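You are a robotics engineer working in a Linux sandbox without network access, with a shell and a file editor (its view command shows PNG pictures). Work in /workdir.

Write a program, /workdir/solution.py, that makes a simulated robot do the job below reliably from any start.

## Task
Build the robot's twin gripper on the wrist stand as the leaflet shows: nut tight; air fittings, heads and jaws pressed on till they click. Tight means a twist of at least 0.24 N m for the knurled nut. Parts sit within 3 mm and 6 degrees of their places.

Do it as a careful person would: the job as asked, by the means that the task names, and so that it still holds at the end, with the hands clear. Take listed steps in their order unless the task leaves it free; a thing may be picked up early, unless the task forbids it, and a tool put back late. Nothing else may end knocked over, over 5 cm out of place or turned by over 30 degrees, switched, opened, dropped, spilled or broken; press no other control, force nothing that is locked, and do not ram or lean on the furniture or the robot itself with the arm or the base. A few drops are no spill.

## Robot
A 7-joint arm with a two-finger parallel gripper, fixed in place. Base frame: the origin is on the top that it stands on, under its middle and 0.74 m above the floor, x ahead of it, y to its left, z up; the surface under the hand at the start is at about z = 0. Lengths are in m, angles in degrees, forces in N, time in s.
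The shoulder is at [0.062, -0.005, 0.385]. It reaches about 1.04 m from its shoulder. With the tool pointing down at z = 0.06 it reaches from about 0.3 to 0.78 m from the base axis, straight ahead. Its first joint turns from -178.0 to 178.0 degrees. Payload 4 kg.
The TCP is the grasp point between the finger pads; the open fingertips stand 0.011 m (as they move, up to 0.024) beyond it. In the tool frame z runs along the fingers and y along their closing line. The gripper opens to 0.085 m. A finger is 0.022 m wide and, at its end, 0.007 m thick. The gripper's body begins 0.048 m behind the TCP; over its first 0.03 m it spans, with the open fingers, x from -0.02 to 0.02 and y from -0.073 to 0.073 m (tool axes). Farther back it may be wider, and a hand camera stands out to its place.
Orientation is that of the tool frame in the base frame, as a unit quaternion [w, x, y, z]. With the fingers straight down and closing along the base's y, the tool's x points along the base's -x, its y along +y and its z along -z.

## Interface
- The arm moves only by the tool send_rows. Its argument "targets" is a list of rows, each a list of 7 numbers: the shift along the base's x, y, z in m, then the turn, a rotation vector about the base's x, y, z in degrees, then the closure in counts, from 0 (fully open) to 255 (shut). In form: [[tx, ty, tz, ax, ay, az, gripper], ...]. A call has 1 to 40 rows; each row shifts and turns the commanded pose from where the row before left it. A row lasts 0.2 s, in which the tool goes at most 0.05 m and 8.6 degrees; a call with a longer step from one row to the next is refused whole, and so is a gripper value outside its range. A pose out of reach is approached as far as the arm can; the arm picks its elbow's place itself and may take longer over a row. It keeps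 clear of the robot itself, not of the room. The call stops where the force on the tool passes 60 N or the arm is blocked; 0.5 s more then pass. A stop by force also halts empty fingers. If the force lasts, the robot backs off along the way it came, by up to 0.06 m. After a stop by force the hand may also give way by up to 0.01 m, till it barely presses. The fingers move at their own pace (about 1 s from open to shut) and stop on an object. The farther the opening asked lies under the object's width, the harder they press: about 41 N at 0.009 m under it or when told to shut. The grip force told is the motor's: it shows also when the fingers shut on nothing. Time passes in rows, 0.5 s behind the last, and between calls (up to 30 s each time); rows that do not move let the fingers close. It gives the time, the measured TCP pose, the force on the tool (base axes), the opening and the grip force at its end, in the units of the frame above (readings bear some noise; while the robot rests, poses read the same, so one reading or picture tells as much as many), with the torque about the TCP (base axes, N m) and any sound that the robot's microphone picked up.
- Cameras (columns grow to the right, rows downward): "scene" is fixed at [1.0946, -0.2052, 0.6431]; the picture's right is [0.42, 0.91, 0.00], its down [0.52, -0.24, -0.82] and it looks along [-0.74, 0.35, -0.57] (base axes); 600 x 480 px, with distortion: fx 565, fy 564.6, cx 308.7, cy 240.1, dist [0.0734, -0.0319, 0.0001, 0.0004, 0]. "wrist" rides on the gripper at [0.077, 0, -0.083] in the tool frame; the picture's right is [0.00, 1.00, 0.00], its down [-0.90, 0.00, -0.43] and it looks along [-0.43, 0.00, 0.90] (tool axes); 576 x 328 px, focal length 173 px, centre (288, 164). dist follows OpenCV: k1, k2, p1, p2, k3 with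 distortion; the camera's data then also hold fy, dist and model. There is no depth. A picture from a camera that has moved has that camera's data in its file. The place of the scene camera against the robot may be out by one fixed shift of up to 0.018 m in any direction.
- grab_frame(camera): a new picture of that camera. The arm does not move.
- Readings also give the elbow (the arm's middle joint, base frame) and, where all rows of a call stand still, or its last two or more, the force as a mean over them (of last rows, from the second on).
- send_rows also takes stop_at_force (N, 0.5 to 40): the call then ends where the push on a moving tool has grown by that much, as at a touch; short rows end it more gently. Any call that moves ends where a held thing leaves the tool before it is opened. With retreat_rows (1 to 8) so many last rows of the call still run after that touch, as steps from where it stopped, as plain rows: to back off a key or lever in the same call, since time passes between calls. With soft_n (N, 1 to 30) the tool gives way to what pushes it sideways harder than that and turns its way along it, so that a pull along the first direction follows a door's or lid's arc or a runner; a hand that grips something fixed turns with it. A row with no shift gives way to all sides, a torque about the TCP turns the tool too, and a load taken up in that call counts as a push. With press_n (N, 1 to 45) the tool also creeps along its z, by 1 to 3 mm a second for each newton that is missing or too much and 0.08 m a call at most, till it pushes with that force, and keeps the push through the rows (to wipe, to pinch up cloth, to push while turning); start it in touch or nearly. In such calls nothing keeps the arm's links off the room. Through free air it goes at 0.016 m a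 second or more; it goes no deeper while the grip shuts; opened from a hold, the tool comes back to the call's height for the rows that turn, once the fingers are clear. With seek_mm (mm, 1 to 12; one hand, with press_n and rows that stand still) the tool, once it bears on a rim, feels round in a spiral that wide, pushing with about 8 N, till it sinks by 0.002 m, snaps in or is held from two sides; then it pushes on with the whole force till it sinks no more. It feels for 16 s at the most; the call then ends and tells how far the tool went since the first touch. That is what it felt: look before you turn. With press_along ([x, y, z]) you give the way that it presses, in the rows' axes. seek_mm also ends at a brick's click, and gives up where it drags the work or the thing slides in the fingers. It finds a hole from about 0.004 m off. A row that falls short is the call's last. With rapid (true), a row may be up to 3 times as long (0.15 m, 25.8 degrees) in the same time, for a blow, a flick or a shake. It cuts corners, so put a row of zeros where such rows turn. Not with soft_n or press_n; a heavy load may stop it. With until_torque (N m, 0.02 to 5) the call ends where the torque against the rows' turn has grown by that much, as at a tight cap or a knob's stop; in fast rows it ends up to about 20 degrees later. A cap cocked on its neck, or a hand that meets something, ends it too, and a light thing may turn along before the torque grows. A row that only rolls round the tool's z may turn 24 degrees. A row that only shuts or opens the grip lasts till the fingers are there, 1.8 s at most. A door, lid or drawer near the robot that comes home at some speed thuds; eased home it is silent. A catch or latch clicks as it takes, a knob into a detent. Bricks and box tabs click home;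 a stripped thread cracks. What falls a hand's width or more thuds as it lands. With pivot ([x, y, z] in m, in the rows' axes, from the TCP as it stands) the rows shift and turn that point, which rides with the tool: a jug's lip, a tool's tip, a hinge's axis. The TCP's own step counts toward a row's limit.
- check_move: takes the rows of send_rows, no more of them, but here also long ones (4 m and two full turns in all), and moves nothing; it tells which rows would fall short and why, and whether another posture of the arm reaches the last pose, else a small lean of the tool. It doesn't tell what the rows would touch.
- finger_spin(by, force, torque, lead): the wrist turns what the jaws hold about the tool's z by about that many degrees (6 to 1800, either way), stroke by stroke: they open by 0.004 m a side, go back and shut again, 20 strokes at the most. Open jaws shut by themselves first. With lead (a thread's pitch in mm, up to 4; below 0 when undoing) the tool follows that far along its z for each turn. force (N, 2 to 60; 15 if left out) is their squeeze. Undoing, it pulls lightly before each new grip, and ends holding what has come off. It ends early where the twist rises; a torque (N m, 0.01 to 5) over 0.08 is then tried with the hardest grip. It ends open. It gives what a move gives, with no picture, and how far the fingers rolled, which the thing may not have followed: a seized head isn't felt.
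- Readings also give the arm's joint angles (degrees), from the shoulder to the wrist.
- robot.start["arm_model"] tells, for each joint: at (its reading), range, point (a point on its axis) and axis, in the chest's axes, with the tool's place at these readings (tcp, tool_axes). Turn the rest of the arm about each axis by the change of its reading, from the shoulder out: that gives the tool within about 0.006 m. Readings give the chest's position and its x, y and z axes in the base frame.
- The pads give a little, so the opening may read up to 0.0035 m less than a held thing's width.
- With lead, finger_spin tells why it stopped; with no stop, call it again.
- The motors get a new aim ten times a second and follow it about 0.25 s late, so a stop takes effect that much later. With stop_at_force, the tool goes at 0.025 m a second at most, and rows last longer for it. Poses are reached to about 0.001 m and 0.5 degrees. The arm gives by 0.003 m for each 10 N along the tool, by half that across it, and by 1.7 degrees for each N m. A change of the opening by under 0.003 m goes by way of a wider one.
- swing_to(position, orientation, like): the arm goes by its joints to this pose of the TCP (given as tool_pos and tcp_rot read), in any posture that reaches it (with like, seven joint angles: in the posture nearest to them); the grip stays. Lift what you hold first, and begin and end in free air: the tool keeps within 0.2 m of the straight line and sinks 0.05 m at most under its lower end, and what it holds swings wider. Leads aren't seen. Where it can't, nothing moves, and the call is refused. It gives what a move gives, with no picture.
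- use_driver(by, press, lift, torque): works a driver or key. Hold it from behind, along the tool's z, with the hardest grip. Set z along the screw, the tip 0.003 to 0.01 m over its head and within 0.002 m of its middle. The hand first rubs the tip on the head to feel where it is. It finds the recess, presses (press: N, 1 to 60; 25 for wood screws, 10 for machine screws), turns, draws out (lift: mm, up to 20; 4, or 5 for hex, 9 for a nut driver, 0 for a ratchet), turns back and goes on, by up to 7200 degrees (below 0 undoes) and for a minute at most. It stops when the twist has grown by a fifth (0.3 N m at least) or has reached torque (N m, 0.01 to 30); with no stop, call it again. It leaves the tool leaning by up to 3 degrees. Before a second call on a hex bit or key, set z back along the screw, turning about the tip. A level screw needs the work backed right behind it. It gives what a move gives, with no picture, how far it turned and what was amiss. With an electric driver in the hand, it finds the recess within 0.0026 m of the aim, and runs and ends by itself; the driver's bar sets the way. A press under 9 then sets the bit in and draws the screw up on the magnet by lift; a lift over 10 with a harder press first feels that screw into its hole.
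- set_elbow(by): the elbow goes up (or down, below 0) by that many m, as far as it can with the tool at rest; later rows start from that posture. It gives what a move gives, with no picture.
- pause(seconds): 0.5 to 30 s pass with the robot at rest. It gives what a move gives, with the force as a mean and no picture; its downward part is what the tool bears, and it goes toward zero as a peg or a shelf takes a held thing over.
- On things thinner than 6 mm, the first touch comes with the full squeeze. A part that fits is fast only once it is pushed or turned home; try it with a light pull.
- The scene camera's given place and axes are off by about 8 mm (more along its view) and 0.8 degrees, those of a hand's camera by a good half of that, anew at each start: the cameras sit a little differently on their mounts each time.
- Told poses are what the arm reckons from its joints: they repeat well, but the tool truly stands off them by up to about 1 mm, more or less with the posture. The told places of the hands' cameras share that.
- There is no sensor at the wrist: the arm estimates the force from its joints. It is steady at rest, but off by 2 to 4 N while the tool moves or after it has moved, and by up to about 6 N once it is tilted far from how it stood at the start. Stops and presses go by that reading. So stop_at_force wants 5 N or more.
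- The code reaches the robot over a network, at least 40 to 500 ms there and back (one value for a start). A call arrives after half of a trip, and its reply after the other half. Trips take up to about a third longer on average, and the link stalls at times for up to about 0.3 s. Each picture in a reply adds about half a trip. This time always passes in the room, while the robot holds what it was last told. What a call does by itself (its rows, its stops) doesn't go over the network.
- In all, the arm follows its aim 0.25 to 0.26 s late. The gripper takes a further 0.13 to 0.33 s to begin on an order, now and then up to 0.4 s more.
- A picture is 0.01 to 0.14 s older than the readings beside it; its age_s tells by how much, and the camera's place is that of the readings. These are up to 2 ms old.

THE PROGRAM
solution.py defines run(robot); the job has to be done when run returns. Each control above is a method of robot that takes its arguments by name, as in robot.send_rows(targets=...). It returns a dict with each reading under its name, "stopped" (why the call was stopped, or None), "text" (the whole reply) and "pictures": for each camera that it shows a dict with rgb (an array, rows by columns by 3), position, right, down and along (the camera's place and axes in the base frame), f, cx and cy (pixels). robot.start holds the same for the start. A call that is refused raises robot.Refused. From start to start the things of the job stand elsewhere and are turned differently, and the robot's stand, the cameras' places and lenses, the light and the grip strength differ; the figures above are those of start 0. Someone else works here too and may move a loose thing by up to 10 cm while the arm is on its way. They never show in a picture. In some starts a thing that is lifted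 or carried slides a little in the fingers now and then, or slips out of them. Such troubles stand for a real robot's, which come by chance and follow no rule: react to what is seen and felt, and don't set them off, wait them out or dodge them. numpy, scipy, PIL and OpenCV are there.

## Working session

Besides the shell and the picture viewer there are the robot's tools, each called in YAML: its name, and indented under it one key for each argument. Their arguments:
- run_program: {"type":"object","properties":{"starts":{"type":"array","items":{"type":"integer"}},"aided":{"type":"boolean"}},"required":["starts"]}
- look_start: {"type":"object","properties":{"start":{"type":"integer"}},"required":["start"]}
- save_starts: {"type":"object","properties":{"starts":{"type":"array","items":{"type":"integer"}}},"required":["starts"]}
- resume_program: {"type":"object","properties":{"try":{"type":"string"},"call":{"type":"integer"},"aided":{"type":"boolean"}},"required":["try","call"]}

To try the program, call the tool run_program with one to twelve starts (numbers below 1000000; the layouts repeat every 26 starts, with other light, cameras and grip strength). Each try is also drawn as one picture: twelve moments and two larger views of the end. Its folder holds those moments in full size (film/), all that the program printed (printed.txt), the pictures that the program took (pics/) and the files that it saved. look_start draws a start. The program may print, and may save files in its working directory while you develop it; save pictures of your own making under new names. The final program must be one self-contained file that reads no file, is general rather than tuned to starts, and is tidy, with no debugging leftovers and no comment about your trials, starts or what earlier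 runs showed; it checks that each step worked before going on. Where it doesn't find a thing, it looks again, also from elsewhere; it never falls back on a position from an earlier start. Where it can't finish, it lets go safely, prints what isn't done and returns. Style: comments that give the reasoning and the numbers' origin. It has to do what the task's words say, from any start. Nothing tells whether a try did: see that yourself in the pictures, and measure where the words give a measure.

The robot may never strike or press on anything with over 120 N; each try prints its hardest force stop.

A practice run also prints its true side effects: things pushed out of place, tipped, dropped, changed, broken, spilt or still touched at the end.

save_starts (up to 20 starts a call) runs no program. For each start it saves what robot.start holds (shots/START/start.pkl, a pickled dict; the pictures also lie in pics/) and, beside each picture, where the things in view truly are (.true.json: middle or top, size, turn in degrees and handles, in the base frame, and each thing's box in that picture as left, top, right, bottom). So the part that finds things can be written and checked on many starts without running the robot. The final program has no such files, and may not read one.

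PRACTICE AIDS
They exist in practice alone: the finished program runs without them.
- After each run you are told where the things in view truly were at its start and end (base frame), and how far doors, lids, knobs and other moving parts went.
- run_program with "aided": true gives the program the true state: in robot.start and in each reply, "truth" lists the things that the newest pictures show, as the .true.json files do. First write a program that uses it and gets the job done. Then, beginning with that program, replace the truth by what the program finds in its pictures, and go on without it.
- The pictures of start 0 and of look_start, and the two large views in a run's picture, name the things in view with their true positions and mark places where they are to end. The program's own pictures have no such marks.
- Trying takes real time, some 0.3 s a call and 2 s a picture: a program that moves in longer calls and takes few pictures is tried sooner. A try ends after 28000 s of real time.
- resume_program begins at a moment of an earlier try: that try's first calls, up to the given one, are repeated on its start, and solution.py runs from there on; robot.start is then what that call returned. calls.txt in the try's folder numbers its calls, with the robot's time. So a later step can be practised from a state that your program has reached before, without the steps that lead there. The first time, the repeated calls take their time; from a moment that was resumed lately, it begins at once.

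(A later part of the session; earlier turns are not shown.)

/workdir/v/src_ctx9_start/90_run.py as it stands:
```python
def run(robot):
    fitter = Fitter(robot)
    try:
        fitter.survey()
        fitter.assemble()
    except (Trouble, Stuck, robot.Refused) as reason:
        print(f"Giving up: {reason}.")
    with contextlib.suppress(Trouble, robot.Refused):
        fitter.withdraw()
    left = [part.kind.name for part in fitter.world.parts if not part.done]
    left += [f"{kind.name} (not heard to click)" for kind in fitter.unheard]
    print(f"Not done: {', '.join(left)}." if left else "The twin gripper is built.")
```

```bash
cd /workdir && ls && cat build.sh && wc -l src/*.py && cat cfg.json
```

```text
build.sh
cfg.json
col.py
core.py
dev.py
e1.py
ed.py
fitlib.py
kin.py
m1.py
m2.py
m3.py
m4.py
mkck.py
pics
runs
shots
solution.py
src
start0
summ.py
t1.py
t10.py
t11.py
t12.py
t13.py
t14.py
t15.py
t16.py
t17.py
t18.py
t19.py
t2.py
t20.py
t21.py
t22.py
t23.py
t24.py
t25.py
t26.py
t27.py
t28.py
t29.py
t3.py
t4.py
t5.py
t6.py
t7.py
t8.py
t9.py
tools.py
v
#!/bin/bash
# usage: build.sh [test-run-file]  -> solution.py ; always refreshes core.py. Without a file: final build (hooks stripped)
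cd /workdir
(cat src/[0-9]*.py; printf '\n\ndef DEBUG(*a): pass\n') > core.py
if [ -n "$1" ]; then cat core.py "$1" > solution.py; else cat src/[0-9]*.py | grep -v -E '^ *DEBUG\(|# DEV$' > solution.py; fi
python -c "import ast;ast.parse(open('solution.py').read())"
   102 src/10_geometry.py
    75 src/15_colours.py
   243 src/20_shapes.py
   248 src/30_vision.py
   155 src/35_things.py
   168 src/40_arm.py
   437 src/50_world.py
   163 src/60_room.py
   280 src/65_holds.py
   103 src/67_slides.py
   255 src/70_scout.py
   444 src/80_fitter.py
    12 src/90_run.py
   126 src/t_full.py
    20 src/t_nut.py
    20 src/t_post.py
    21 src/t_pull.py
    29 src/t_pull2.py
    32 src/t_snap.py
    19 src/t_survey.py
  2952 total
{"cap":2000,"drop":0,"notight":1,"flipbar":1,"until":"thick washer"}
```

```bash
cd /workdir && cat src/65_holds.py
```

```text
# ------------------------------------------------------------------ grasps

RELEASE = 0.006         # how much wider than a part the fingers open to let it go
STEEPEST = 62           # lean of the tool; beyond it the palm or the camera meets the table


@dataclass
class Hold:
    """A way to have a part in the hand."""
    grip: Grip
    frame: np.ndarray       # the grip's frame in the part's: it closes along y
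    tool: np.ndarray        # the tool's pose in the grip's frame
    cost: float

    def body(self, kind, opening=None):
        return Body(opening or self.grip.width * MM, kind.shape, inverse(self.frame @ self.tool))


def lean_of(pose):
    return angle_of(-pose[2, 2])


def direction_of(way):
    step = (way[1] - way[0])[:3, 3] if len(way) > 1 else UP
    return step / norm(step)


@lru_cache(maxsize=None)
def place_pads(grip, tilt, floors):
    """The best few poses of the tool in the grip's frame, each with how poorly it holds.

    The tool leans by `tilt` about the closing line. Each floor (a, b, c) keeps the
    fingertips to a x + b z > c, in mm.
    """
    axes = turn("y", tilt) @ POINTING_DOWN
    across, along = axes[::2, 0], axes[::2, 2]
    tips = np.stack(np.meshgrid(np.arange(-30.0, 31), np.arange(-30.0, 60, 0.5)), -1)
    tips = tips.reshape(-1, 2)
    spare = np.min([tips @ floor[:2] - 11 * abs(across @ floor[:2]) - floor[2]
                    for floor in floors], axis=0)
    tips, spare = tips[spare >= 0], spare[spare >= 0]
    heights = np.arange(grip.low + 0.5, grip.high)
    sideways, depth = ((tips @ axis)[:, None] - heights * axis[1] for axis in (across, along))
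    # A pad is 22 mm wide. Its rim counts less, as the aim may be 2 mm out, and so does its
    # root, where a load makes the fingers curl. This gives how many mm of the axis it covers.
    cover = (np.clip((11 - np.abs(sideways)) / 4, 0, 1) * np.clip(depth / 3, 0, 1)
             * np.clip((28 - depth) / 8, 0, 1)).sum(1)
    merit = (cover - np.abs(sideways.mean(1)) / 20 + np.minimum(spare, 4) / 3) * (cover > 3)
    result = []
    while len(result) < 5 and merit.max(initial=0) > 0:
        best = merit.argmax()
        result.append((shift(tips[best, 0] * MM, 0, tips[best, 1] * MM) @ axes
                       @ shift(z=-fingertip(grip.width * MM)), 8 / cover[best] + len(result)))
        merit[norm(tips - tips[best], axis=1) < 6] = 0
    return result


def resting(kind, frame, pitch):
    """The pose of a grip's frame, pitched about its y, when the part rests on the table."""
    pose = turn("y", pitch)
    return shift(z=-kind.shape.bottom(pose @ inverse(frame))) @ pose


def holds_for(part, grip, pitch, seat):
    """The holds by which a part can be taken where it is and set down, the easiest first.

    It is to be set down with the grip's frame pitched by `pitch`, on its seat or the table.
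    """
    kind, result = part.kind, []
    ground = max(kind.shape.bottom(part.pose), 0)
    tilts = np.arange(-180, 180, 5)
    pointing = np.array([(turn("y", tilt) @ POINTING_DOWN)[:3, 2] for tilt in tilts])
    for twin in kind.twins(reversed_too=True):
        frame = twin @ grip.frame
        here, there = shift(z=-ground) @ part.pose @ frame, resting(kind, frame, pitch)
        # On a closing line steeper than 35 degrees, one finger would have to go under it.
        if abs(here[2, 1]) > 0.57 or (grip.frame[2, 2] < 0.5 and here[2, 2] < 0.8):
            continue
        floors = [(0, 1, max(kind.sunk + 2, grip.free_below) if seat else grip.free_below)]
        for pose in (here, there):
            low = 1.5 - pose[2, 3] / MM + abs(pose[2, 1]) * (grip.width / 2 + 15)
            floors.append((round(pose[2, 0], 2), round(pose[2, 2], 2), round(low, 1)))
        leans = angle_of(-pointing @ np.transpose([here[2, :3], there[2, :3]]))
        for tilt, lean in zip(tilts, leans):
            if lean.max() <= STEEPEST and not (seat and lean[1] > 40):
                # The push on the seat asks more of a grip, and of a leaning tool, than the table.
                cost = grip.cost * (1 + seat) + ((lean / (40, 20 if seat else 40)) ** 2).sum()
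                result += [Hold(grip, frame, tool, cost + poor)
                           for tool, poor in place_pads(grip, int(tilt), tuple(floors))]
    return sorted(result, key=lambda hold: hold.cost)


def pose_cost(room, pose, body, wanted_gap, directions=None):
    """How awkward a tool pose is, and the way out of it; infinite where it can't be had."""
    spin = abs(stance_of(pose)[5])
    if spin > SPIN_LIMIT or pose[2, 2] > 0 or hand(body.opening).bottom(pose) < MM:
        return np.inf, None
    way, gap = room.way_out(pose, body, wanted_gap / 3, directions)
    if way is None:
        return np.inf, None
    span = norm(elbow_and_wrist(pose)[1] - SHOULDER)
    strain = max(span - 0.70, 0.29 - span, 0) / 0.02
    return 4 * max(1 - gap / wanted_gap, 0) + (spin / SPIN_LIMIT) ** 4 + strain, way


def best_release(room, kind, hold, goals, spin):
    """The cost and the pose of the best of these poses for a held part, coming from a spin."""
    body = hold.body(kind, hold.grip.width * MM + RELEASE)
    tools = [goal @ hold.frame @ hold.tool for goal, _ in goals]
    costs = [extra + abs(stance_of(tool)[5] - spin) / 200 for tool, (_, extra) in zip(tools, goals)]
    best = np.inf, None
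    for index in np.argsort(costs):
        if costs[index] >= best[0]:
            break
        cost = costs[index] + pose_cost(room, tools[index], body, 0.003, [UP])[0]
        if cost < best[0]:
            best = cost, goals[index][0]
    return best


def table_goals(room, world, kind, frame, pitch):
    """Poses, each with a cost, for a part put down on a free spot with its grip so pitched."""
    rest = resting(kind, frame, pitch) @ inverse(frame)
    rest[:2, 3] -= moved(rest, kind.shape.middle)[:2]
    goals = [(shift(*spot) @ turn("z", yaw) @ rest, rank / 2)
             for rank, spot in enumerate(room.free_spots(world.stand.pose))
             for yaw in range(0, 360, 20)]
    return [goal for goal in goals if room.gap(goal[0], kind.shape) > 0.012]


def seat_goals(world, part):
    return [(world.seat_of(part) @ twin, 0) for twin in part.kind.twins(reversed_too=True)]


@dataclass
class Plan:
    cost: float
    hold: Hold = None               # None if there is no way
    opening: float = None           # on the way in
    way_in: np.ndarray = None       # from the part back to where the hand comes from
    pitch: float = None             # how the grip's frame is to be pitched at the end
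    to_seat: bool = None


def ends_for(part, aside, onward):
    """What may be done with a part in one go, the best first: (detour, grip, pitch).

    A detour by the table costs 6, and as much again for each that must follow it. One that
    leaves the part no more upright costs more with each attempt, and with `onward` is left out.
    """
    kind, ends = part.kind, []
    now = 1 if kind.is_upright(part.pose) else round(part.pose[2, 2])
    for grip, pitch in itertools.product(kind.grips, (0, 90, -90, 180)):
        _, _, upright, height = (turn("y", pitch) @ inverse(grip.frame))[2].round(2)
        if upright == 1 and not aside:
            ends.append((0, grip, pitch))
        if kind is BAR:
            # If it is on its back it can be put down so, or be hung by an end to be turned over.
            possible = now < 1 and (pitch == 180 or height < -0.09)
        else:
            possible = grip.frame[2, 2] > 0.5 and SIDE in kind.falls
        if (pitch == 0 or possible) and (upright > now or not onward):
            idling = 2 * max(part.attempts - 1, 0) * (upright <= now)
            ends.append((12 - 6 * upright + idling, grip, pitch))
    return sorted(ends, key=lambda end: end[0] + end[1].cost)


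def plan_grasp(world, part, spin, aside=False, limit=np.inf, onward=False):
    """The best way to take a part: straight to its seat, or else first to a better place.

    With `aside` it is only to be put on a free spot. Ways that cost over `limit` aren't sought.
    """
    kind, best = part.kind, Plan(limit)
    with_it, without = Room(world), Room(world, part)
    for detour, grip, pitch in ends_for(part, aside, onward):
        releases = {}
        for hold in holds_for(part, grip, pitch, not detour) if detour < best.cost else ():
            pose = part.pose @ hold.frame @ hold.tool
            cost = detour + hold.cost + abs(stance_of(pose)[5] - spin) / 400 + sum(
                4 for tried in part.tries if norm(step_between(tried, pose)[1]) < 20)
            # All twins of a hold end alike, so the release is worked out once for them.
            key = hold.tool.round(4).tobytes()
            if cost + releases.get(key, 0) >= best.cost:
                continue
            # The fingers come in 8 mm from the part on either side, or 4 mm in a tight spot.
            options = []
            for spare, wanted_gap, extra in ((0.016, 0.006, 0), (0.008, 0.005, 1)):
                opening = min(grip.width * MM + spare, FULL_OPENING)
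                awkward, way = pose_cost(with_it, pose, Body(opening), wanted_gap)
                options.append((cost + awkward + extra, opening, way))
                if awkward < 2:
                    break
            cost, opening, way = min(options, key=first_item)
            if cost >= best.cost:
                continue
            if key not in releases:
                goals = (table_goals(without, world, kind, hold.frame, pitch) if detour
                         else seat_goals(world, part))
                releases[key] = best_release(without, kind, hold, goals, 0)[0]
            if cost + releases[key] < best.cost and without.way_out(pose, hold.body(kind))[0]:
                back = direction_of(way)
                eye = (nudged(pose, back * LOOK_OFF) @ CAMERA_MOUNT)[:3, 3]
                cost += releases[key] + 2 * world.hides(part, eye)
                if cost < best.cost:
                    best = Plan(cost, hold, opening, back, pitch, not detour)
    return best


def plan_press(world, part, spin):
    """The tool pose in which the fingertips bear on a seated part's top; None if there is none."""
    kind, room, stand = part.kind, Room(world), world.stand.pose
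    body, best = Body(kind.straddle * MM), (np.inf, None)
    # Over the bar's middle line, nothing is tipped.
    spot = nudged(part.pose, UP * kind.top * MM - stand[:3, 1] * part.seat[1, 3])[:3, 3]
    # Close to the robot the tool has to lean; then it is the fingertips' lower corners that bear.
    for lean, side in itertools.product((0, 8, -8, 16, -16, 24, -24),
                                        range(0, 360, min(kind.period, 180))):
        tool = (shift(*spot) @ turn("z", bearing(stand[:, 0]) + kind.askew + side)
                @ turn("y", lean) @ shift(-0.011 * np.sign(lean), 0, fingertip(body.opening))
                @ POINTING_DOWN)
        cost = abs(lean) / 4 + abs(stance_of(tool)[5] - spin) / 400
        if cost < best[0]:
            cost += pose_cost(room, nudged(tool, UP * 0.003), body, 0.002, [UP])[0]
            best = min(best, (cost, tool), key=first_item)
    return best[1]


def hemmed_in(world, spin):
    """The loose parts near the stand that would be awkward to take once the assembly grows."""
    future, result = world.imagined(), []
    for part, double in zip(world.parts, future.parts):
        if (part in world.loose() and part.base is not STAND
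                and norm(part.middle - world.stand.middle) < 0.32
                and plan_grasp(future, double, spin, limit=8).hold is None):
            result.append(part)
        double.pose = world.seat_of(part)
    return result


def place_for(world, part, hold, pitch, spin):
    """Where to put a held part down, such that it can be taken further from there."""
    room, future = Room(world, part), world.imagined()
    double = future.parts[world.parts.index(part)]
    goals, options = table_goals(room, world, part.kind, hold.frame, pitch), []
    while len(options) < 6:
        cost, double.pose = best_release(room, part.kind, hold, goals, spin)
        if double.pose is None:
            break
        # A free spot leaves room for any upright part, but a lying one needs a leaning hand.
        upright = part.kind.is_upright(double.pose)
        further = 0 if upright else plan_grasp(future, double, 0, limit=25, onward=True).cost
        options.append((cost + further, double.pose))
        if further < 12:
            break
        goals = [goal for goal in goals if goal[0][:3, 2] @ double.pose[:3, 2] < 0.8]
    return min(options, key=first_item, default=(0, None))[1]


def plan_turn_over(world, hold, pitch, spin):
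    """Tool poses that stand the hanging bar on its far end and lay it down face up; or None.

    The hand can't turn that far, so the table's push swivels the bar between the pads.
    """
    def about(point, degrees):
        return shift(*point) @ turn("y", degrees) @ shift(*np.negative(point))

    bar, side = next(part for part in world.parts if part.kind is BAR), np.sign(pitch)
    room, far_end = Room(world, bar), (side * (0.127 + abs(hold.frame[0, 3])), 0, 0)
    # It goes from 75 degrees of slope to 4, where the fingertips are about to meet the table.
    # The hand ends leaning outward by 30 degrees.
    swivel = -30 * side - bearing(-hold.tool[[2, 0], 2])
    tools = [about(far_end, 71 * side * (1 - share)) @ about((0, 0, 0.006), swivel * share)
             @ hold.tool for share in np.linspace(0, 1, 15)]
    goals = [(goal, cost) for goal, cost in table_goals(room, world, BAR, hold.frame, 4 * side)
             if all(pose_cost(room, goal @ hold.frame @ tool, Body(FULL_OPENING), 0.03, [UP])[0] < 3
                    for tool in tools[:10:3])]
    goal = best_release(room, BAR, Hold(hold.grip, hold.frame, tools[-1], 0), goals, spin)[1]
    return None if goal is None else [goal @ hold.frame @ tool for tool in tools]
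```

```bash
cd /workdir && cat src/80_fitter.py src/90_run.py
```

```text
# ------------------------------------------------------------------- the job

HOVER = 0.012           # the last look at a seat is taken from this far above the first touch
# The arm gives by 3 mm for each 10 N, so aiming this far below a seat presses with 13 N. A catch
# takes at 3 to 10 N and opens as easily; less than this lets the opening fingers drag it open.
PRELOAD = 0.004
FELT_WITHIN = 0.0025    # the task allows 3 mm, and a touch tells a height to about 1 mm


class Fitter(Scout):
    """Picks the parts up and fits them."""

    def __init__(self, robot):
        super().__init__(robot)
        self.plan = None            # by which the part in the hand was taken
        self.as_grasped = None      # its pose in the tool frame at that moment
        self.down_at_grasp = None   # in the tool frame
        self.unheard = []           # the kinds of which a part wasn't heard to click

    def spin(self):
        return self.arm.stance(self.arm.aim)[5]

    def take(self, part, aside):
        """Grasps a part, if a last look from close by finds it where it was."""
        world = self.world
        plan, planned_at = plan_grasp(world, part, self.spin(), aside), part.pose
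        if plan.hold is None:
            self.make_room(part, aside)
            raise Trouble(f"the {part.kind.name} was hemmed in")
        relative = plan.hold.frame @ plan.hold.tool
        self.arm.set_opening(plan.opening)
        self.travel(nudged(part.pose @ relative, plan.way_in * LOOK_OFF), plan.way_in)
        world.confirm(part, self.look())
        DEBUG("confirm", part, planned_at, plan)
        if part.pose is None or not alike(planned_at @ relative, part.pose @ relative, 0.005, 6):
            raise Trouble(f"the {part.kind.name} isn't where it was seen")
        self.close_on(part, plan)

    def make_room(self, part, aside):
        """Puts a loose part aside that may be in the way, or else slides this one into the open."""
        world, cleared = self.world, self.world.imagined()
        near = [other for other in world.loose(part) if other not in part.cleared and not aside
                and norm(other.middle - part.middle) < other.kind.shape.radius + 0.12]
        for other in near:
            cleared.parts[world.parts.index(other)].pose = None
        blamed = near and plan_grasp(cleared, cleared.parts[world.parts.index(part)], 0).hold
        if not blamed and (plan := plan_slide(world, part)):
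            self.slide(part, *plan)
        elif near:
            part.cleared.append(min(near, key=lambda other: norm(other.middle - part.middle)))
            self.put_aside(part.cleared[-1])
        else:
            raise Stuck(f"there is no way to get at the {part.kind.name} where it is")

    def put_aside(self, part):
        with contextlib.suppress(Stuck):
            self.fit(part, aside=True)

    def slide(self, part, opening, way_in, start, end):
        arm = self.arm
        arm.set_opening(opening)
        self.travel(nudged(start, way_in * LOOK_OFF), way_in)
        part.tries.append(start)
        if not arm.move([start], 0.005, stop_at_force=10):
            arm.set_opening(0)
            # The heaviest part weighs under 4 N, so 12 N mean that something is in the way.
            arm.move([end], 0.005, stop_at_force=12)
            arm.set_opening(opening)
        DEBUG("slid", part.kind.name, opening, (arm.aim - end)[:3, 3] * 1000)
        part.pose = nudged(part.pose, (arm.aim - start)[:3, 3])
        self.world.forget(part)
        out = nudged(arm.aim if opening else start, way_in * 0.03)
        arm.move([out] if opening else [start, out], 0.006, stop_at_force=12)

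    def close_on(self, part, plan):
        """Goes in and shuts the fingers. If they miss the part, they come out again."""
        arm, hold = self.arm, plan.hold
        grasp = part.pose @ hold.frame @ hold.tool
        arm.move([nudged(grasp, plan.way_in * LOOK_OFF * 0.8)], 0.01)
        stopped = arm.move([grasp], 0.005, stop_at_force=10)
        if not stopped:
            arm.set_opening(0)
        DEBUG("closed", part, stopped)
        # The pads give, so the opening reads up to 3.5 mm less than the width.
        if not stopped and -3.7 < arm.opening / MM - hold.grip.width < 2.5:
            # A long part that was moved since the last look may be held all the same. Then under
            # 0.4 of its edges fit; if they don't at a second grasp either, the light is to blame.
            share = self.measure_grasp(part, plan)
            if share > 0.33 or part.kind.shape.radius < 0.04 or part.tries:
                self.world.views, part.tries = [], []
                return
        self.held = None
        part.tries.append(grasp)
        arm.set_opening(plan.opening)
        arm.move([nudged(grasp, plan.way_in * LOOK_OFF)], 0.01)
        self.world.forget(part)
        raise Trouble(f"the grasp on the {part.kind.name} failed")

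    def measure_grasp(self, part, plan):
        """Works out how the part sits in the hand. Returns the share of its edges that agree."""
        arm, hold = self.arm, plan.hold
        # The pads centre the part and square it; in their own plane it stays as it stood.
        seen = inverse(arm.pose) @ part.pose @ hold.frame
        frame = inverse(hold.tool)
        frame = turn("y", bearing(frame[::2, 2]) - bearing(seen[::2, 2])) @ frame
        frame[:3, 3] = seen[:3, 3] * [1, 0, 1]
        self.held, self.plan, self.down_at_grasp = part, plan, -arm.pose[2, :3]
        self.in_hand = self.as_grasped = frame @ inverse(hold.frame)
        # A hexagon can roll along the pads. With the part still down, one view tells how far.
        view = self.view()
        fits = [self.match_held(view, self.down_at_grasp, (0, along * MM, 0), (0.0003, MM, 1.5))
                for along in (0, -2, 2)]
        share, self.in_hand = max(fits, key=first_item)
        self.as_grasped = self.in_hand
        DEBUG("grasped", part, share)
        return share

    def match_held(self, view, down, start, spread):
        """Fits the held part's motion between the pads: down, level, and a turn.

        Returns the share of its edges that fit, less a little for a great motion, and its pose.
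        """
        down = down * [1, 0, 1] / norm(down[::2])
        pads = shift(z=fingertip(view.opening) - 0.01)
        back = inverse(self.world.camera.mount)

        def in_hand(motion):
            offset = down * motion[0] + np.cross(down, [0, 1, 0]) * motion[1]
            return shift(*offset) @ pads @ turn("y", motion[2]) @ inverse(pads) @ self.as_grasped

        sighting = Sighting(view, self.held.kind.shape, lambda x: back @ in_hand(x + start), [])
        unknowns, share = fit_edges([sighting], spread, (4, 2.5, 1.5))
        motion = unknowns + start
        return share - np.abs(motion) @ (3, 20, 0.006), in_hand(motion)

    def refit_held(self, view):
        """Sees whether the part has slid or turned in the fingers since it was grasped."""
        downs = [-self.arm.pose[2, :3], self.down_at_grasp]
        still = self.match_held(view, downs[0], (0, 0, 0), (0.0005, 0.0003, 0.5))
        # One view hardly tells a distance, so it counts that a part can only slide down.
        starts = [(slide * MM, 0, 0) for slide in range(0, 31, 3)] + [
            (slide * MM, 0, degrees) for slide in (0, 4, 8) for degrees in (-16, -8, 8, 16)]
        slid = max((self.match_held(view, down, start, (0.002, 0.0003 + start[0] / 20, 3))
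                    for down in downs[:1 + (downs[0] @ downs[1] < 0.97)] for start in starts),
                   key=first_item)
        # With more freedom a fit always meets some more edges.
        self.in_hand = (slid if slid[0] > still[0] + 0.12 else still)[1]
        DEBUG("held", self.held, still, slid)
        self.held.pose = self.arm.pose @ self.in_hand

    def let_go(self, pose):
        """Opens the fingers and takes the hand away from the part, which stays at this pose."""
        self.held.pose, self.held = pose, None
        self.arm.set_opening(max(self.arm.opening, self.plan.hold.grip.width * MM) + RELEASE)
        self.back_off()

    def hold_now(self):
        frame = self.plan.hold.frame
        return Hold(self.plan.hold.grip, frame, inverse(self.in_hand @ frame), 0)

    def set_down(self):
        """Puts the held part on a free spot, to be taken better from there."""
        if self.held.kind is BAR and abs(self.plan.pitch) == 90:
            return self.turn_over()
        goal = place_for(self.world, self.held, self.hold_now(), self.plan.pitch, self.spin())
        if goal is None:
            # It has turned too far in the fingers to be put down straight.
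            self.in_hand = self.as_grasped
            goal = place_for(self.world, self.held, self.plan.hold, self.plan.pitch, self.spin())
        if goal is None:
            raise Stuck(f"there is no place to put the {self.held.kind.name} down")
        self.travel(nudged(goal @ inverse(self.in_hand), UP * 0.025), UP)
        expected = self.in_hand
        self.refit_held(self.view())
        tool = goal @ inverse(self.in_hand)
        if pose_cost(self.room(), tool, Body(self.arm.opening), 0.003, [UP])[1] is None:
            tool = goal @ inverse(expected)
        self.arm.move([nudged(tool, UP * 0.02)], 0.006, 3)
        self.arm.move([nudged(tool, UP * -0.008)], 0.003, stop_at_force=8)
        self.check_hold()
        DEBUG("push", self.held, tool)
        self.let_go(goal)

    def turn_over(self):
        """Lays the bar down on its other face. Where it ends is not sure, so it is sought anew."""
        arm, bar = self.arm, self.held
        path = plan_turn_over(self.world, self.hold_now(), self.plan.pitch, self.spin())
        if path is None:
            raise Stuck("there is no room to turn the bar over")
        self.travel(nudged(path[0], UP * 0.02), UP)
        DEBUG("hung", bar, path)
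        arm.move(path[:1], 0.004, stop_at_force=8)
        DEBUG("push", bar, path[0])
        arm.move(path[1:], 0.005, stop_at_force=25)
        DEBUG("push", bar, path[-1])
        self.check_hold()
        self.let_go(path[-1] @ inverse(self.in_hand))
        self.world.forget(bar)

    def seat_seen(self, part, view):
        """The part's seat, measured in this view on what it goes onto.

        Taken from the posture in which the part goes in, this cancels the arm's own errors.
        """
        world = self.world
        base, seat = world.base_of(part), world.seat_of(part)

        def motion(x):
            return seat @ shift(*x[:3]) @ turn("z", x[3]) @ inverse(seat)

        sightings = world.sightings(base, [view], lambda x: motion(x) @ base.pose)
        unknowns = fit_edges(sightings, (0.0015, 0.0015, 0.0007, 0.7), (4, 2.5, 1.5))[0]
        DEBUG("seat", part, unknowns)
        return motion(unknowns) @ seat

    def line_up(self, part):
        """Brings the held part just above its seat. Returns the tool's pose with it seated."""
        above = UP * (part.kind.lead_in * MM + HOVER)
        for _ in range(3):
            goal = best_release(self.room(), part.kind, self.hold_now(),
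                                seat_goals(self.world, part), self.spin())[1]
            if goal is None:
                raise Trouble(f"the {part.kind.name} can't be fitted as it is held")
            self.travel(nudged(goal @ inverse(self.in_hand), above), UP)
            view = self.view()
            self.refit_held(view)
            # If it has slid further than this, the hand is brought into line anew.
            if alike(self.held.pose, nudged(goal, above), 0.005, 3):
                break
        twin = inverse(self.world.seat_of(part)) @ goal
        return self.seat_seen(part, view) @ twin @ inverse(self.in_hand)

    def push_home(self, part, tool):
        """Lowers the held part into its seat by feel.

        Returns how far above its seat it was felt to end, or None if it didn't go in.
        """
        arm, kind = self.arm, part.kind

        def lower(goal, stride=0.002, **guard):
            arm.move([nudged(tool, UP * goal)], stride, **guard)
            self.check_hold()
            DEBUG("push", part, tool)
            return (arm.pose - tool)[2, 3]

        arm.sounds = ""
        lower(kind.lead_in * MM + 0.004, 0.004, stop_at_force=10)
        for force in (10, 15):
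            # After a stop by force the hand gives way, which would pull a catch open again.
            # So for a part that clicks, the guarded moves end above the catch.
            height = lower(0.003 if kind.clicks else -PRELOAD, stop_at_force=force)
            if height < min(0.6 * kind.lead_in, 8) * MM or "snap" in arm.sounds:
                break
            # A chamfer pushes the hand toward the hole.
            aside = np.clip((arm.pose - arm.aim)[:3, 3] * [1.5, 1.5, 0], -0.002, 0.002)
            tool = nudged(tool, aside)
            lower(height + 0.002)
        else:
            return None
        if not kind.clicks:
            return height
        if kind.paired:
            # Till it is pressed, its catch holds it 1.2 mm above its seat.
            lower(max(height - 0.0015, 0.0015))
            return 0
        height = lower(height - PRELOAD if "snap" in arm.sounds else -PRELOAD)
        # The arm's give tells the push: it is kept up after the click, and doubled if none came.
        give = PRELOAD * (1 if "snap" in arm.sounds else 2)
        if (arm.pose - arm.aim)[2, 3] < 0.7 * give:
            height = lower(max(height - give, -0.01))
        return 0 if "snap" in arm.sounds else height if abs(height) < FELT_WITHIN else None

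    def insert(self, part):
        """Puts the held part in its seat. Returns whether that felt and sounded right."""
        arm, kind = self.arm, part.kind
        # What is least sure is where it sits along the pads, so later tries go to either side.
        for aside in (0, 0, 0.0015, -0.0015):
            tool = self.line_up(part)
            height = self.push_home(part, nudged(tool, np.cross(tool[:3, 1], UP) * aside))
            if height is not None:
                part.seated = True
                self.let_go(self.world.seat_of(part))
                return abs(height) < FELT_WITHIN
            arm.move([nudged(tool, UP * (kind.lead_in * MM + HOVER))], 0.004)
            self.check_hold()
        raise Trouble(f"the {kind.name} won't go into its seat")

    def tighten(self, nut):
        """Runs the nut down its thread till it is tight. Returns whether it went the whole way."""
        arm, grip = self.arm, NUT.grips[0]
        # The fingertips start level with the knurl's lower edge, and follow it down.
        hold = Hold(grip, np.eye(4), shift(z=grip.low * MM + fingertip(grip.width * MM))
                    @ POINTING_DOWN, 0)
        arm.set_opening(grip.width * MM + 0.016)
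        goal = best_release(self.room(), NUT, hold, seat_goals(self.world, nut), 0)[1]
        if goal is None:
            raise Stuck("the fingers can't get at the nut")
        self.travel(nudged(goal @ hold.tool, UP * 0.04), UP)
        seat = self.world.seat_of(nut)
        start = self.seat_seen(nut, self.view()) @ inverse(seat) @ goal @ hold.tool
        tool = nudged(start, UP * (nut.pose - seat)[2, 3])
        arm.move([nudged(tool, UP * 0.02), tool], 0.005, stop_at_force=10)
        # A call turns it by about 1000 degrees, so three should do.
        for _ in range(4):
            arm.note(self.robot.finger_spin(by=1800, force=15, torque=NUT_TORQUE, lead=NUT_PITCH))
            arm.aim = arm.pose
            DEBUG("push", nut, tool)
            if tight := "torque asked" in arm.text:
                # The twist is read with some noise, so the nut gets a last, firmer turn.
                arm.note(self.robot.finger_spin(by=45, force=15, torque=1.5 * NUT_TORQUE))
                arm.aim = arm.pose
                DEBUG("text", arm.text[-110:] + arm.sounds)
                break
        travel = (start - arm.pose)[2, 3]
        arm.set_opening(grip.width * MM + 0.016)
        self.back_off()
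        if not tight:
            self.world.forget(nut)
            raise Trouble("the nut doesn't get tight")
        nut.pose = nudged(seat, UP * -NUT_TRAVEL)
        return abs(travel - NUT_TRAVEL) < FELT_WITHIN

    def looks_seated(self, part):
        """Whether a picture shows a fitted part in its seat."""
        view, pose = self.view(), part.pose
        fits = [fit_edges(self.world.sightings(part, [view],
                                               lambda x: nudged(pose, x + UP * raised)),
                          (0.001, 0.001, 0.002), (3, 2, 1.5)) + (raised,)
                for raised in np.arange(0, part.kind.lead_in + 5, 4) * MM]
        unknowns, share, raised = max(fits, key=lambda fit: fit[1] - 10 * fit[2])
        DEBUG("height", part, unknowns + UP * raised, share)
        # One view gives the height to some 3 mm, and mostly meets over 0.65 of the edges.
        return share > 0.55 and abs(unknowns[2] + raised) < 0.005

    def press(self, part):
        """Presses a part home with the fingertips. Returns whether they met it at its height."""
        arm, tool = self.arm, plan_press(self.world, part, self.spin())
        if tool is None:
            raise Trouble(f"the fingertips can't get at the {part.kind.name}")
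        arm.set_opening(part.kind.straddle * MM)
        self.travel(nudged(tool, UP * 0.025), UP)
        if not arm.move([nudged(tool, UP * 0.003)], 0.003, stop_at_force=12):
            arm.move([nudged(tool, UP * -1.3 * PRELOAD)], 0.002)
        height = (arm.pose - tool)[2, 3]
        DEBUG("pressed", part, tool)
        arm.move([nudged(tool, UP * 0.025)], 0.006)
        self.back_off()
        return abs(height) < FELT_WITHIN

    def find(self, part):
        """Looks for a lost part, which may have stayed in its seat or fallen into it."""
        self.recover(part)
        found, seat = part.pose, self.world.seat_of(part)
        if part.kind is NUT and found[2, 3] < seat[2, 3]:
            # It may be anywhere along its thread.
            seat = nudged(seat, UP * max(found[2, 3] - seat[2, 3], -NUT_TRAVEL))
        if self.world.is_next(part) and any(alike(found, seat @ twin, 0.008, 15)
                                            for twin in part.kind.twins(reversed_too=True)):
            # It is taken again only if a push doesn't bring it home, for it may be fast.
            part.pose, part.seated = seat, True
            if not self.press(part):
                part.pose, part.seated = found, False

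    def fit(self, part, aside=False):
        """Does a step of the leaflet, or only puts a part aside; after a mishap it tries again."""
        while part.attempts < 16:
            part.attempts += 1
            try:
                if self.held:
                    self.set_down()
                if part.pose is None:
                    self.find(part)
                sure = True
                if not part.seated:
                    self.take(part, aside)
                    if not self.plan.to_seat:
                        self.set_down()
                        if aside:
                            return
                        continue
                    sure = self.insert(part)
                if part.kind is NUT:
                    sure = self.tighten(part)
                if (sure and self.looks_seated(part)) or self.press(part):
                    if part.kind.paired and "pop" in self.arm.sounds:
                        self.press(self.world.base_of(part))
                    part.done = True
                    return
                self.world.forget(part)
                raise Trouble(f"the {part.kind.name} didn't stay in its seat")
            except (Trouble, self.robot.Refused) as trouble:
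                print(f"Trying again: {trouble}.")
        raise Stuck(f"the {part.kind.name} couldn't be fitted")

    def close_catches(self, latest):
        """Presses on the fitted parts, from the latest outward, till all were heard to click."""
        arm, world = self.arm, self.world
        fitted = sorted((part for part in world.parts if part.seated and part.kind.clicks),
                        key=lambda part: norm(part.middle - latest.middle))
        for afresh in (False, True):
            for part in fitted:
                if arm.catches >= len(fitted):
                    return
                with contextlib.suppress(Trouble):
                    if (afresh and part.kind is latest.kind) or not self.press(part):
                        world.forget(part)
                        self.fit(part)
                        self.press(part)
        if arm.catches < len(fitted):
            arm.catches = len(fitted)
            self.unheard.append(latest.kind)

    def assemble(self):
        """Does the leaflet's steps in their order."""
        world = self.world
        for part in world.parts:
            if part.done:
                continue
            DEBUG("step", part)
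            for other in hemmed_in(world, self.spin()) if part.kind is BAR else ():
                self.put_aside(other)
            self.fit(part)
            waits = part.kind.paired and any(other.kind is part.kind and not other.done
                                             for other in world.parts)
            if part.kind.clicks and not waits:
                self.close_catches(part)

    def withdraw(self):
        """Leaves nothing in the hand, and the hand clear of everything."""
        if self.held:
            with contextlib.suppress(Trouble, Stuck):
                self.set_down()
        if self.held:
            # With no free spot to be had, it goes straight down till it rests on something.
            self.arm.move([nudged(self.arm.aim, UP * -self.arm.aim[2, 3])], 0.005, stop_at_force=8)
            self.let_go(self.arm.pose @ self.in_hand)
        if self.world.wall is not None:
            self.back_off()
            # From the open the way up is free, as far as the arm reaches.
            higher = [nudged(self.arm.aim, UP * height) for height in np.arange(0, 0.11, 0.02)]
            in_reach = list(itertools.takewhile(self.room().reaches, higher))
            self.arm.move(in_reach or higher[:1], 0.02)


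def run(robot):
    fitter = Fitter(robot)
    try:
        fitter.survey()
        fitter.assemble()
    except Exception as reason:     # whatever it is, the hand still has to let go safely
        print(f"Giving up: {reason}.")
    with contextlib.suppress(Trouble, robot.Refused):
        fitter.withdraw()
    left = [part.kind.name for part in fitter.world.parts if not part.done]
    left += [f"{kind.name} (not heard to click)" for kind in fitter.unheard]
    print(f"Not done: {', '.join(left)}." if left else "The twin gripper is built.")
```

```bash
cd /workdir && cat src/40_arm.py src/60_room.py
```

```text
# --------------------------------------------------------------------- arm

# The arm's lengths, read off its arm_model: shoulder to elbow, elbow to wrist, wrist to TCP.
SHOULDER = np.array([0.06, 0.0, 0.385])
UPPER_ARM, FOREARM, WRIST_TO_TCP = 0.4208, 0.3143, 0.3095
FULL_OPENING = 0.085
OPENING_PER_COUNT = 0.000337        # measured; close to the same all along the stroke
POINTING_DOWN = turn("x", 180)


def stance_of(pose):
    """A tool pose in terms that suit the arm, so that paths straight in them are easy for it.

    They are the wrist's bearing and distance from the shoulder's axis, the TCP's height,
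    the tool's lean (two parts of a rotation vector) and its spin. At spin 0 the hand
    camera faces away from the robot; the last joint ends at a spin of about 175.
    """
    wrist = pose[:3, 3] - WRIST_TO_TCP * pose[:3, 2] - SHOULDER
    local = turn("z", -bearing(wrist)) @ pose
    hinge = np.array([local[1, 2], -local[0, 2], 0])
    lean = hinge / max(norm(hinge), 1e-9) * angle_of(-local[2, 2])
    spin = bearing((twist((0, 0, 0), -lean) @ local)[:, 0])
    return np.array([bearing(wrist), norm(wrist[:2]), pose[2, 3], lean[0], lean[1], spin])


def pose_of(stance):
    heading, distance, height, lean_x, lean_y, spin = stance
    pose = (turn("z", heading) @ twist((distance, 0, 0), (lean_x, lean_y, 0))
            @ turn("z", spin) @ POINTING_DOWN)
    pose[:2, 3] += SHOULDER[:2] + WRIST_TO_TCP * pose[:2, 2]
    pose[2, 3] = height
    return pose


def elbow_and_wrist(pose, strict=True):
    """Where they are with the elbow straight up; if strict, None near a joint's end."""
    wrist = pose[:3, 3] - WRIST_TO_TCP * pose[:3, 2]
    span = norm(wrist - SHOULDER)
    # These spans bend the elbow by 142 and 15 degrees; its range is 2 to 145.
    if strict and not 0.261 < span < 0.729:
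        return None
    out = (wrist - SHOULDER) / span
    up = np.array([0, 0, 1]) - out[2] * out
    along = (UPPER_ARM ** 2 - FOREARM ** 2 + span ** 2) / (2 * span)
    elbow = SHOULDER + along * out + abs(UPPER_ARM ** 2 - along ** 2) ** 0.5 * up / norm(up)
    # The wrist bends by 117 degrees at most.
    if strict and angle_of((wrist - elbow) @ pose[:3, 2] / FOREARM) > 110:
        return None
    return elbow, wrist


def paced(poses, stride, swing):
    """Poses along the given ones, a row apart, that start and end gently.

    A row covers at most `stride` m and `swing` degrees.
    """
    steps = [step_between(a, b) for a, b in zip(poses, poses[1:])]
    marks = np.cumsum([0] + [max(norm(s) / stride, norm(r) / swing, 1e-6) for s, r in steps])
    count = max(1, int(marks[-1]))
    while True:
        pace = np.minimum(np.minimum(np.arange(1, count + 1), np.arange(count, 0, -1)) / 3, 1)
        if pace.sum() >= marks[-1]:
            break
        count += 1
    result = []
    for mark in np.cumsum(pace) / pace.sum() * marks[-1]:
        i = min(np.searchsorted(marks, mark) - 1, len(steps) - 1)
        part = (mark - marks[i]) / (marks[i + 1] - marks[i])
        result.append(nudged(poses[i], steps[i][0] * part, steps[i][1] * part))
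    return result


class Arm:
    """The robot's controls, in terms of tool poses."""

    def __init__(self, robot):
        self.robot = robot
        self.closure = 0
        self.sounds = ""
        self.catches = 0            # how many are shut: they snap as they take and pop as they open
        self.note(robot.start)
        self.aim = self.pose        # the commanded pose, which the rows shift

    def note(self, reply):
        w, x, y, z = reply["tcp_rot"]
        self.pose = shift(*reply["tool_pos"])
        self.pose[:3, :3] = Rotation.from_quat([x, y, z, w]).as_matrix()
        self.opening = reply["width"]
        self.joints = reply["joint angles"]
        self.elbow = np.array(reply["elbow"])
        self.force = np.array(reply["wrist_force"])  # DEV
        heard = str(reply.get("heard") or "")
        self.sounds += heard
        self.catches += heard.count("snap") - heard.count("pop")
        self.text = reply["text"]
        return reply["stopped"]

    def follow(self, poses, **guard):
        """Goes through the poses, one a row. Returns why it stopped early, or None."""
        for start in range(0, len(poses), 40):      # a call takes 40 rows
            path = [self.aim] + poses[start:start + 40]
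            rows = [[*map(float, np.concatenate(step_between(a, b))), self.closure]
                    for a, b in zip(path, path[1:])]
            stopped = self.note(self.robot.send_rows(targets=rows, **guard))
            if stopped and "row's line" in self.text:
                line = paced(path, 0.2 * MM, 0.2)
                self.aim = min(line, key=lambda pose: norm((pose - self.pose)[:3, 3]))
            else:
                self.aim = self.pose if stopped else path[-1]
            if stopped:
                return stopped
        return None

    def move(self, poses, stride, swing=4, **guard):
        """Goes along the poses at `stride` m and `swing` degrees a row."""
        return self.follow(paced([self.aim] + poses, stride, swing), **guard)

    def set_opening(self, opening):
        self.closure = int(np.clip(round((FULL_OPENING - opening) / OPENING_PER_COUNT), 0, 255))
        return self.follow([self.aim])

    def trust_readings(self):
        """In free air the tool is where it was sent, give or take 0.6 mm and a slow drift."""
        offset, rotation = step_between(self.aim, self.pose)
        share = 1 if norm(offset) > 3 * MM or norm(rotation) > 1.5 else 0.3
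        self.aim = nudged(self.aim, offset * share, rotation * share)

    def raise_elbow(self):
        """Turning the tool swings the elbow out, but the plans count on it being up."""
        elbow = elbow_and_wrist(self.pose, strict=False)[0]
        for _ in range(3):
            # With the wrist straight, raising the elbow would only wind the wrist up.
            if norm(self.elbow - elbow) > (0.05 if abs(self.joints[5]) > 20 else 0.1):
                self.note(self.robot.set_elbow(by=0.3))

    def is_wound_up(self):
        """Whether the fifth joint nears its end, as it does if the wrist bends the wrong way."""
        return abs(self.joints[4]) > (100 if self.joints[5] < 0 else 150)

    def wrist_flip(self):
        """The joint angles with the wrist bent the other way, and the tool's poses on the way."""
        def wrist_to_tool(joints):
            return (turn("z", -joints[4]) @ turn("y", -joints[5]) @ turn("z", -joints[6])
                    @ shift(z=WRIST_TO_TCP))

        now = np.array(self.joints)
        flipped = now * [1, 1, 1, 1, 1, -1, 1] - np.sign(now) * [0, 0, 0, 0, 180, 0, 180]
        return flipped, [self.pose @ inverse(wrist_to_tool(now)) @ wrist_to_tool(joints)
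                         for joints in np.linspace(now, flipped, 25)]

    def change_posture(self, joints):
        quaternion = np.roll(Rotation.from_matrix(self.pose[:3, :3]).as_quat(), 1)
        with contextlib.suppress(self.robot.Refused):
            self.note(self.robot.swing_to(position=self.pose[:3, 3].tolist(),
                                          orientation=quaternion.tolist(), like=joints.tolist()))
            self.aim = self.pose

    def stance(self, pose):
        """The stance of a pose near the present one, with the spin wound as it is now."""
        stance = stance_of(pose)
        now = stance_of(self.pose)[5]
        # Past a half turn, the last joint's side tells which way it is wound.
        if abs(now) > 150 and now * self.joints[6] < 0:
            now -= 360 * np.sign(now)
        stance[5] = now + wrapped(stance[5] - now)
        return stance


# ------------------------------------------------------------------- paths

MARGIN = 0.02           # kept from all things on the way; the arm cuts corners by up to half that
LOOK_OFF = 0.06         # the last look at a part is taken from this far before the grasp
SPIN_LIMIT = 155        # the last joint ends at about 175


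@dataclass
class Body:
    """What moves with the tool: the hand at some opening, and perhaps a part in it."""
    opening: float
    load: Shape = None
    load_pose: np.ndarray = None        # in the tool frame

    @cached_property
    def cloud(self):
        points = hand(self.opening).cloud
        if self.load is None:
            return points
        return np.vstack([points, moved(self.load_pose, self.load.cloud[::7])])


class Room:
    """The free space as it is known now: points on all things, and a map of their heights."""
    CELL = 0.005

    def __init__(self, world, *but):
        self.wall, self.table = world.wall, world.table
        # The hand travels over any loose part (55 mm), even one that has been moved. But where
        # the whole table is known, a part is carried low, so that it can't fall far.
        self.floors = 0.075, 0.065 if world.missing() else 0.03
        self.points = np.float32(np.vstack([moved(thing.pose, thing.kind.shape.cloud)
                                            for thing in world.known(*but)]))
        heights = np.zeros((round(2 * MAP_RANGE / self.CELL),) * 2, np.float32)
        tops = np.vstack([self.points, *world.piles(*but)])
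        np.maximum.at(heights, grid_cells(tops, self.CELL), tops[:, 2] + MARGIN)
        size = 2 * round(MARGIN / self.CELL) + 1
        self.heights = cv2.dilate(heights, cv2.getStructuringElement(cv2.MORPH_ELLIPSE,
                                                                     (size, size)))
        # The arm keeps its links clear of its own mount, but it doesn't know of the leaflet.
        card = moved(world.leaflet.pose, LEAFLET.shape.cloud)
        self.tall = card[card[:, 2] > 0.15][::9]

    def from_wall(self, points):
        return -(points @ self.wall[:3] + self.wall[3])

    def lift(self, pose, body):
        """How much higher the tool has to be to pass over everything here."""
        points = moved(pose, body.cloud)
        heights = self.heights[grid_cells(points, self.CELL)]
        return (np.maximum(heights, self.floors[body.load is not None]) - points[:, 2]).max()

    def gap(self, pose, solid):
        """The least distance from a solid at this pose to any thing, up to MARGIN."""
        points = moved(np.float32(inverse(pose)), self.points)
        low, high = solid.corners.min(0) - MARGIN, solid.corners.max(0) + MARGIN
        for axis in (1, 0, 2):
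            points = points[(points[:, axis] > low[axis]) & (points[:, axis] < high[axis])]
        return min(solid.gaps(points).min(initial=MARGIN),
                   self.from_wall(moved(pose, solid.corners)).min())

    def reaches(self, pose):
        """Whether the arm gets there with its links (46 mm in radius) clear of the room."""
        links = elbow_and_wrist(pose)
        if links is None:
            return False
        elbow, wrist = links
        # The elbow may be out by 0.1 m before it is raised again; behind the robot is its post.
        if (self.from_wall(elbow) < 0.15 or self.from_wall(wrist) < 0.08
                or abs(bearing(wrist - SHOULDER)) > 130):
            return False
        for a, b in ((SHOULDER, elbow), (elbow, wrist)):
            along = np.clip((self.tall - a) @ (b - a) / norm(b - a) ** 2, 0, 1)
            if norm(self.tall - a - along[:, None] * (b - a), axis=1).min() < 0.07:
                return False
        return True

    def way_out(self, pose, body, least=0.002, directions=None):
        """Poses on a way from here into the open, and the hand's narrowest gap on it.

        The way is straight, or else bends upward after LOOK_OFF. It is None where the hand
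        would come nearer than `least` to anything, or the part in it nearer than it is at first.
        """
        back = -pose[:3, 2]
        if directions is None:
            directions = [back] if back[2] > 0.99 else [back, UP, back * [1, 1, 0.3]]
        loaded = body.load is not None
        leeway = min(self.gap(pose @ body.load_pose, body.load) - MM, least) if loaded else 0
        ways = [(direction / norm(direction), np.inf) for direction in directions]
        for direction, straight in ways + [(one, LOOK_OFF) for one, _ in ways if one[2] < 0.99]:
            way, narrowest = [], MARGIN
            for distance in np.arange(0, 0.35, 0.012):
                ahead = nudged(pose, direction * min(distance, straight)
                               + UP * max(distance - straight, 0))
                if not self.reaches(ahead):
                    break
                narrowest = min(narrowest, self.gap(ahead, hand(body.opening)))
                if narrowest < least or (
                        loaded and self.gap(ahead @ body.load_pose, body.load) < leeway):
                    break
                way.append(ahead)
                if self.lift(ahead, body) <= 0:
                    return way, narrowest
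            if not way:
                break
        return None, 0

    def route(self, start, goal, body):
        """Poses between two stances in the open that arch over all things; None if none do."""
        # How far the hand's outermost points go for a change of 1 in each term of a stance.
        length = np.abs(goal - start) @ [0.012, 1, 1, 0.005, 0.005, 0.002]
        shares = np.linspace(0, 1, int(length / MARGIN) + 8)
        best = None
        for bow in (0, -0.08, 0.08, -0.16, 0.16):
            stances = start + shares[:, None] * (goal - start)
            stances[:, 1] += bow * np.sin(np.pi * shares)
            lifts = np.array([max(self.lift(pose_of(stance), body), 0) for stance in stances])
            # Once up it stays up till the last thing is passed, and it climbs a step early.
            lifts = np.maximum.reduce([lifts, np.r_[lifts[1:], 0], np.r_[0, lifts[:-1]]])
            needed = stances[:, 2] + lifts
            stances[:, 2] = np.minimum(np.maximum.accumulate(needed),
                                       np.maximum.accumulate(needed[::-1])[::-1])
            poses = [pose_of(stance) for stance in stances]
            cost = lifts.max() + abs(bow) / 2
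            if body.load is not None:
                # A part is kept well over the table.
                inland = inside(self.table, np.array(poses)[:, :3, 3])
                cost += 5 * max(min(inland[0], inland[-1], 0.15) - inland.min(), 0)
            if (best is None or cost < best[0]) and all(
                    self.reaches(pose) and self.from_wall(moved(pose, body.cloud)).min() > 0.01
                    for pose in poses[1:-1]):
                best = cost, poses + [pose_of(goal)]
                if cost < 0.12:
                    break

    @cached_property
    def open_map(self):
        free = np.uint8(self.heights == 0)
        return self.CELL * (cv2.distanceTransform(free, cv2.DIST_L2, 5)
                            - cv2.distanceTransform(1 - free, cv2.DIST_L2, 5))

    def openness(self, points):
        """How far points of the table are from its edge and all things; below 0 among them."""
        return np.minimum(self.open_map[grid_cells(points, self.CELL)], inside(self.table, points))

    def free_spots(self, stand):
        """Points of the table in easy reach with room to put a part down, the best first."""
        points = table_grid(self.table, 0.02)
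        reach = norm(points[:, :2] - SHOULDER[:2], axis=1)
        points = points[(reach > 0.34) & (reach < 0.66) & (inside(self.table, points) > 0.05)]
        # The finished gripper will stand over the table this far from the stand's middle.
        beyond = np.abs(moved(inverse(stand), points)[:, :2]) - (0.15, 0.07)
        room = np.minimum(self.openness(points), norm(np.maximum(beyond, 0), axis=1))
        merit = (np.minimum(room, 0.09) - norm(points - stand[:3, 3], axis=1) / 25
                 - np.maximum(norm(points[:, :2] - SHOULDER[:2], axis=1) - 0.58, 0) / 3)
        spots = []
        for point in points[np.argsort(-merit)]:
            if len(spots) < 4 and all(norm(point - spot) > 0.06 for spot in spots):
                spots.append(point)
        return spots
```

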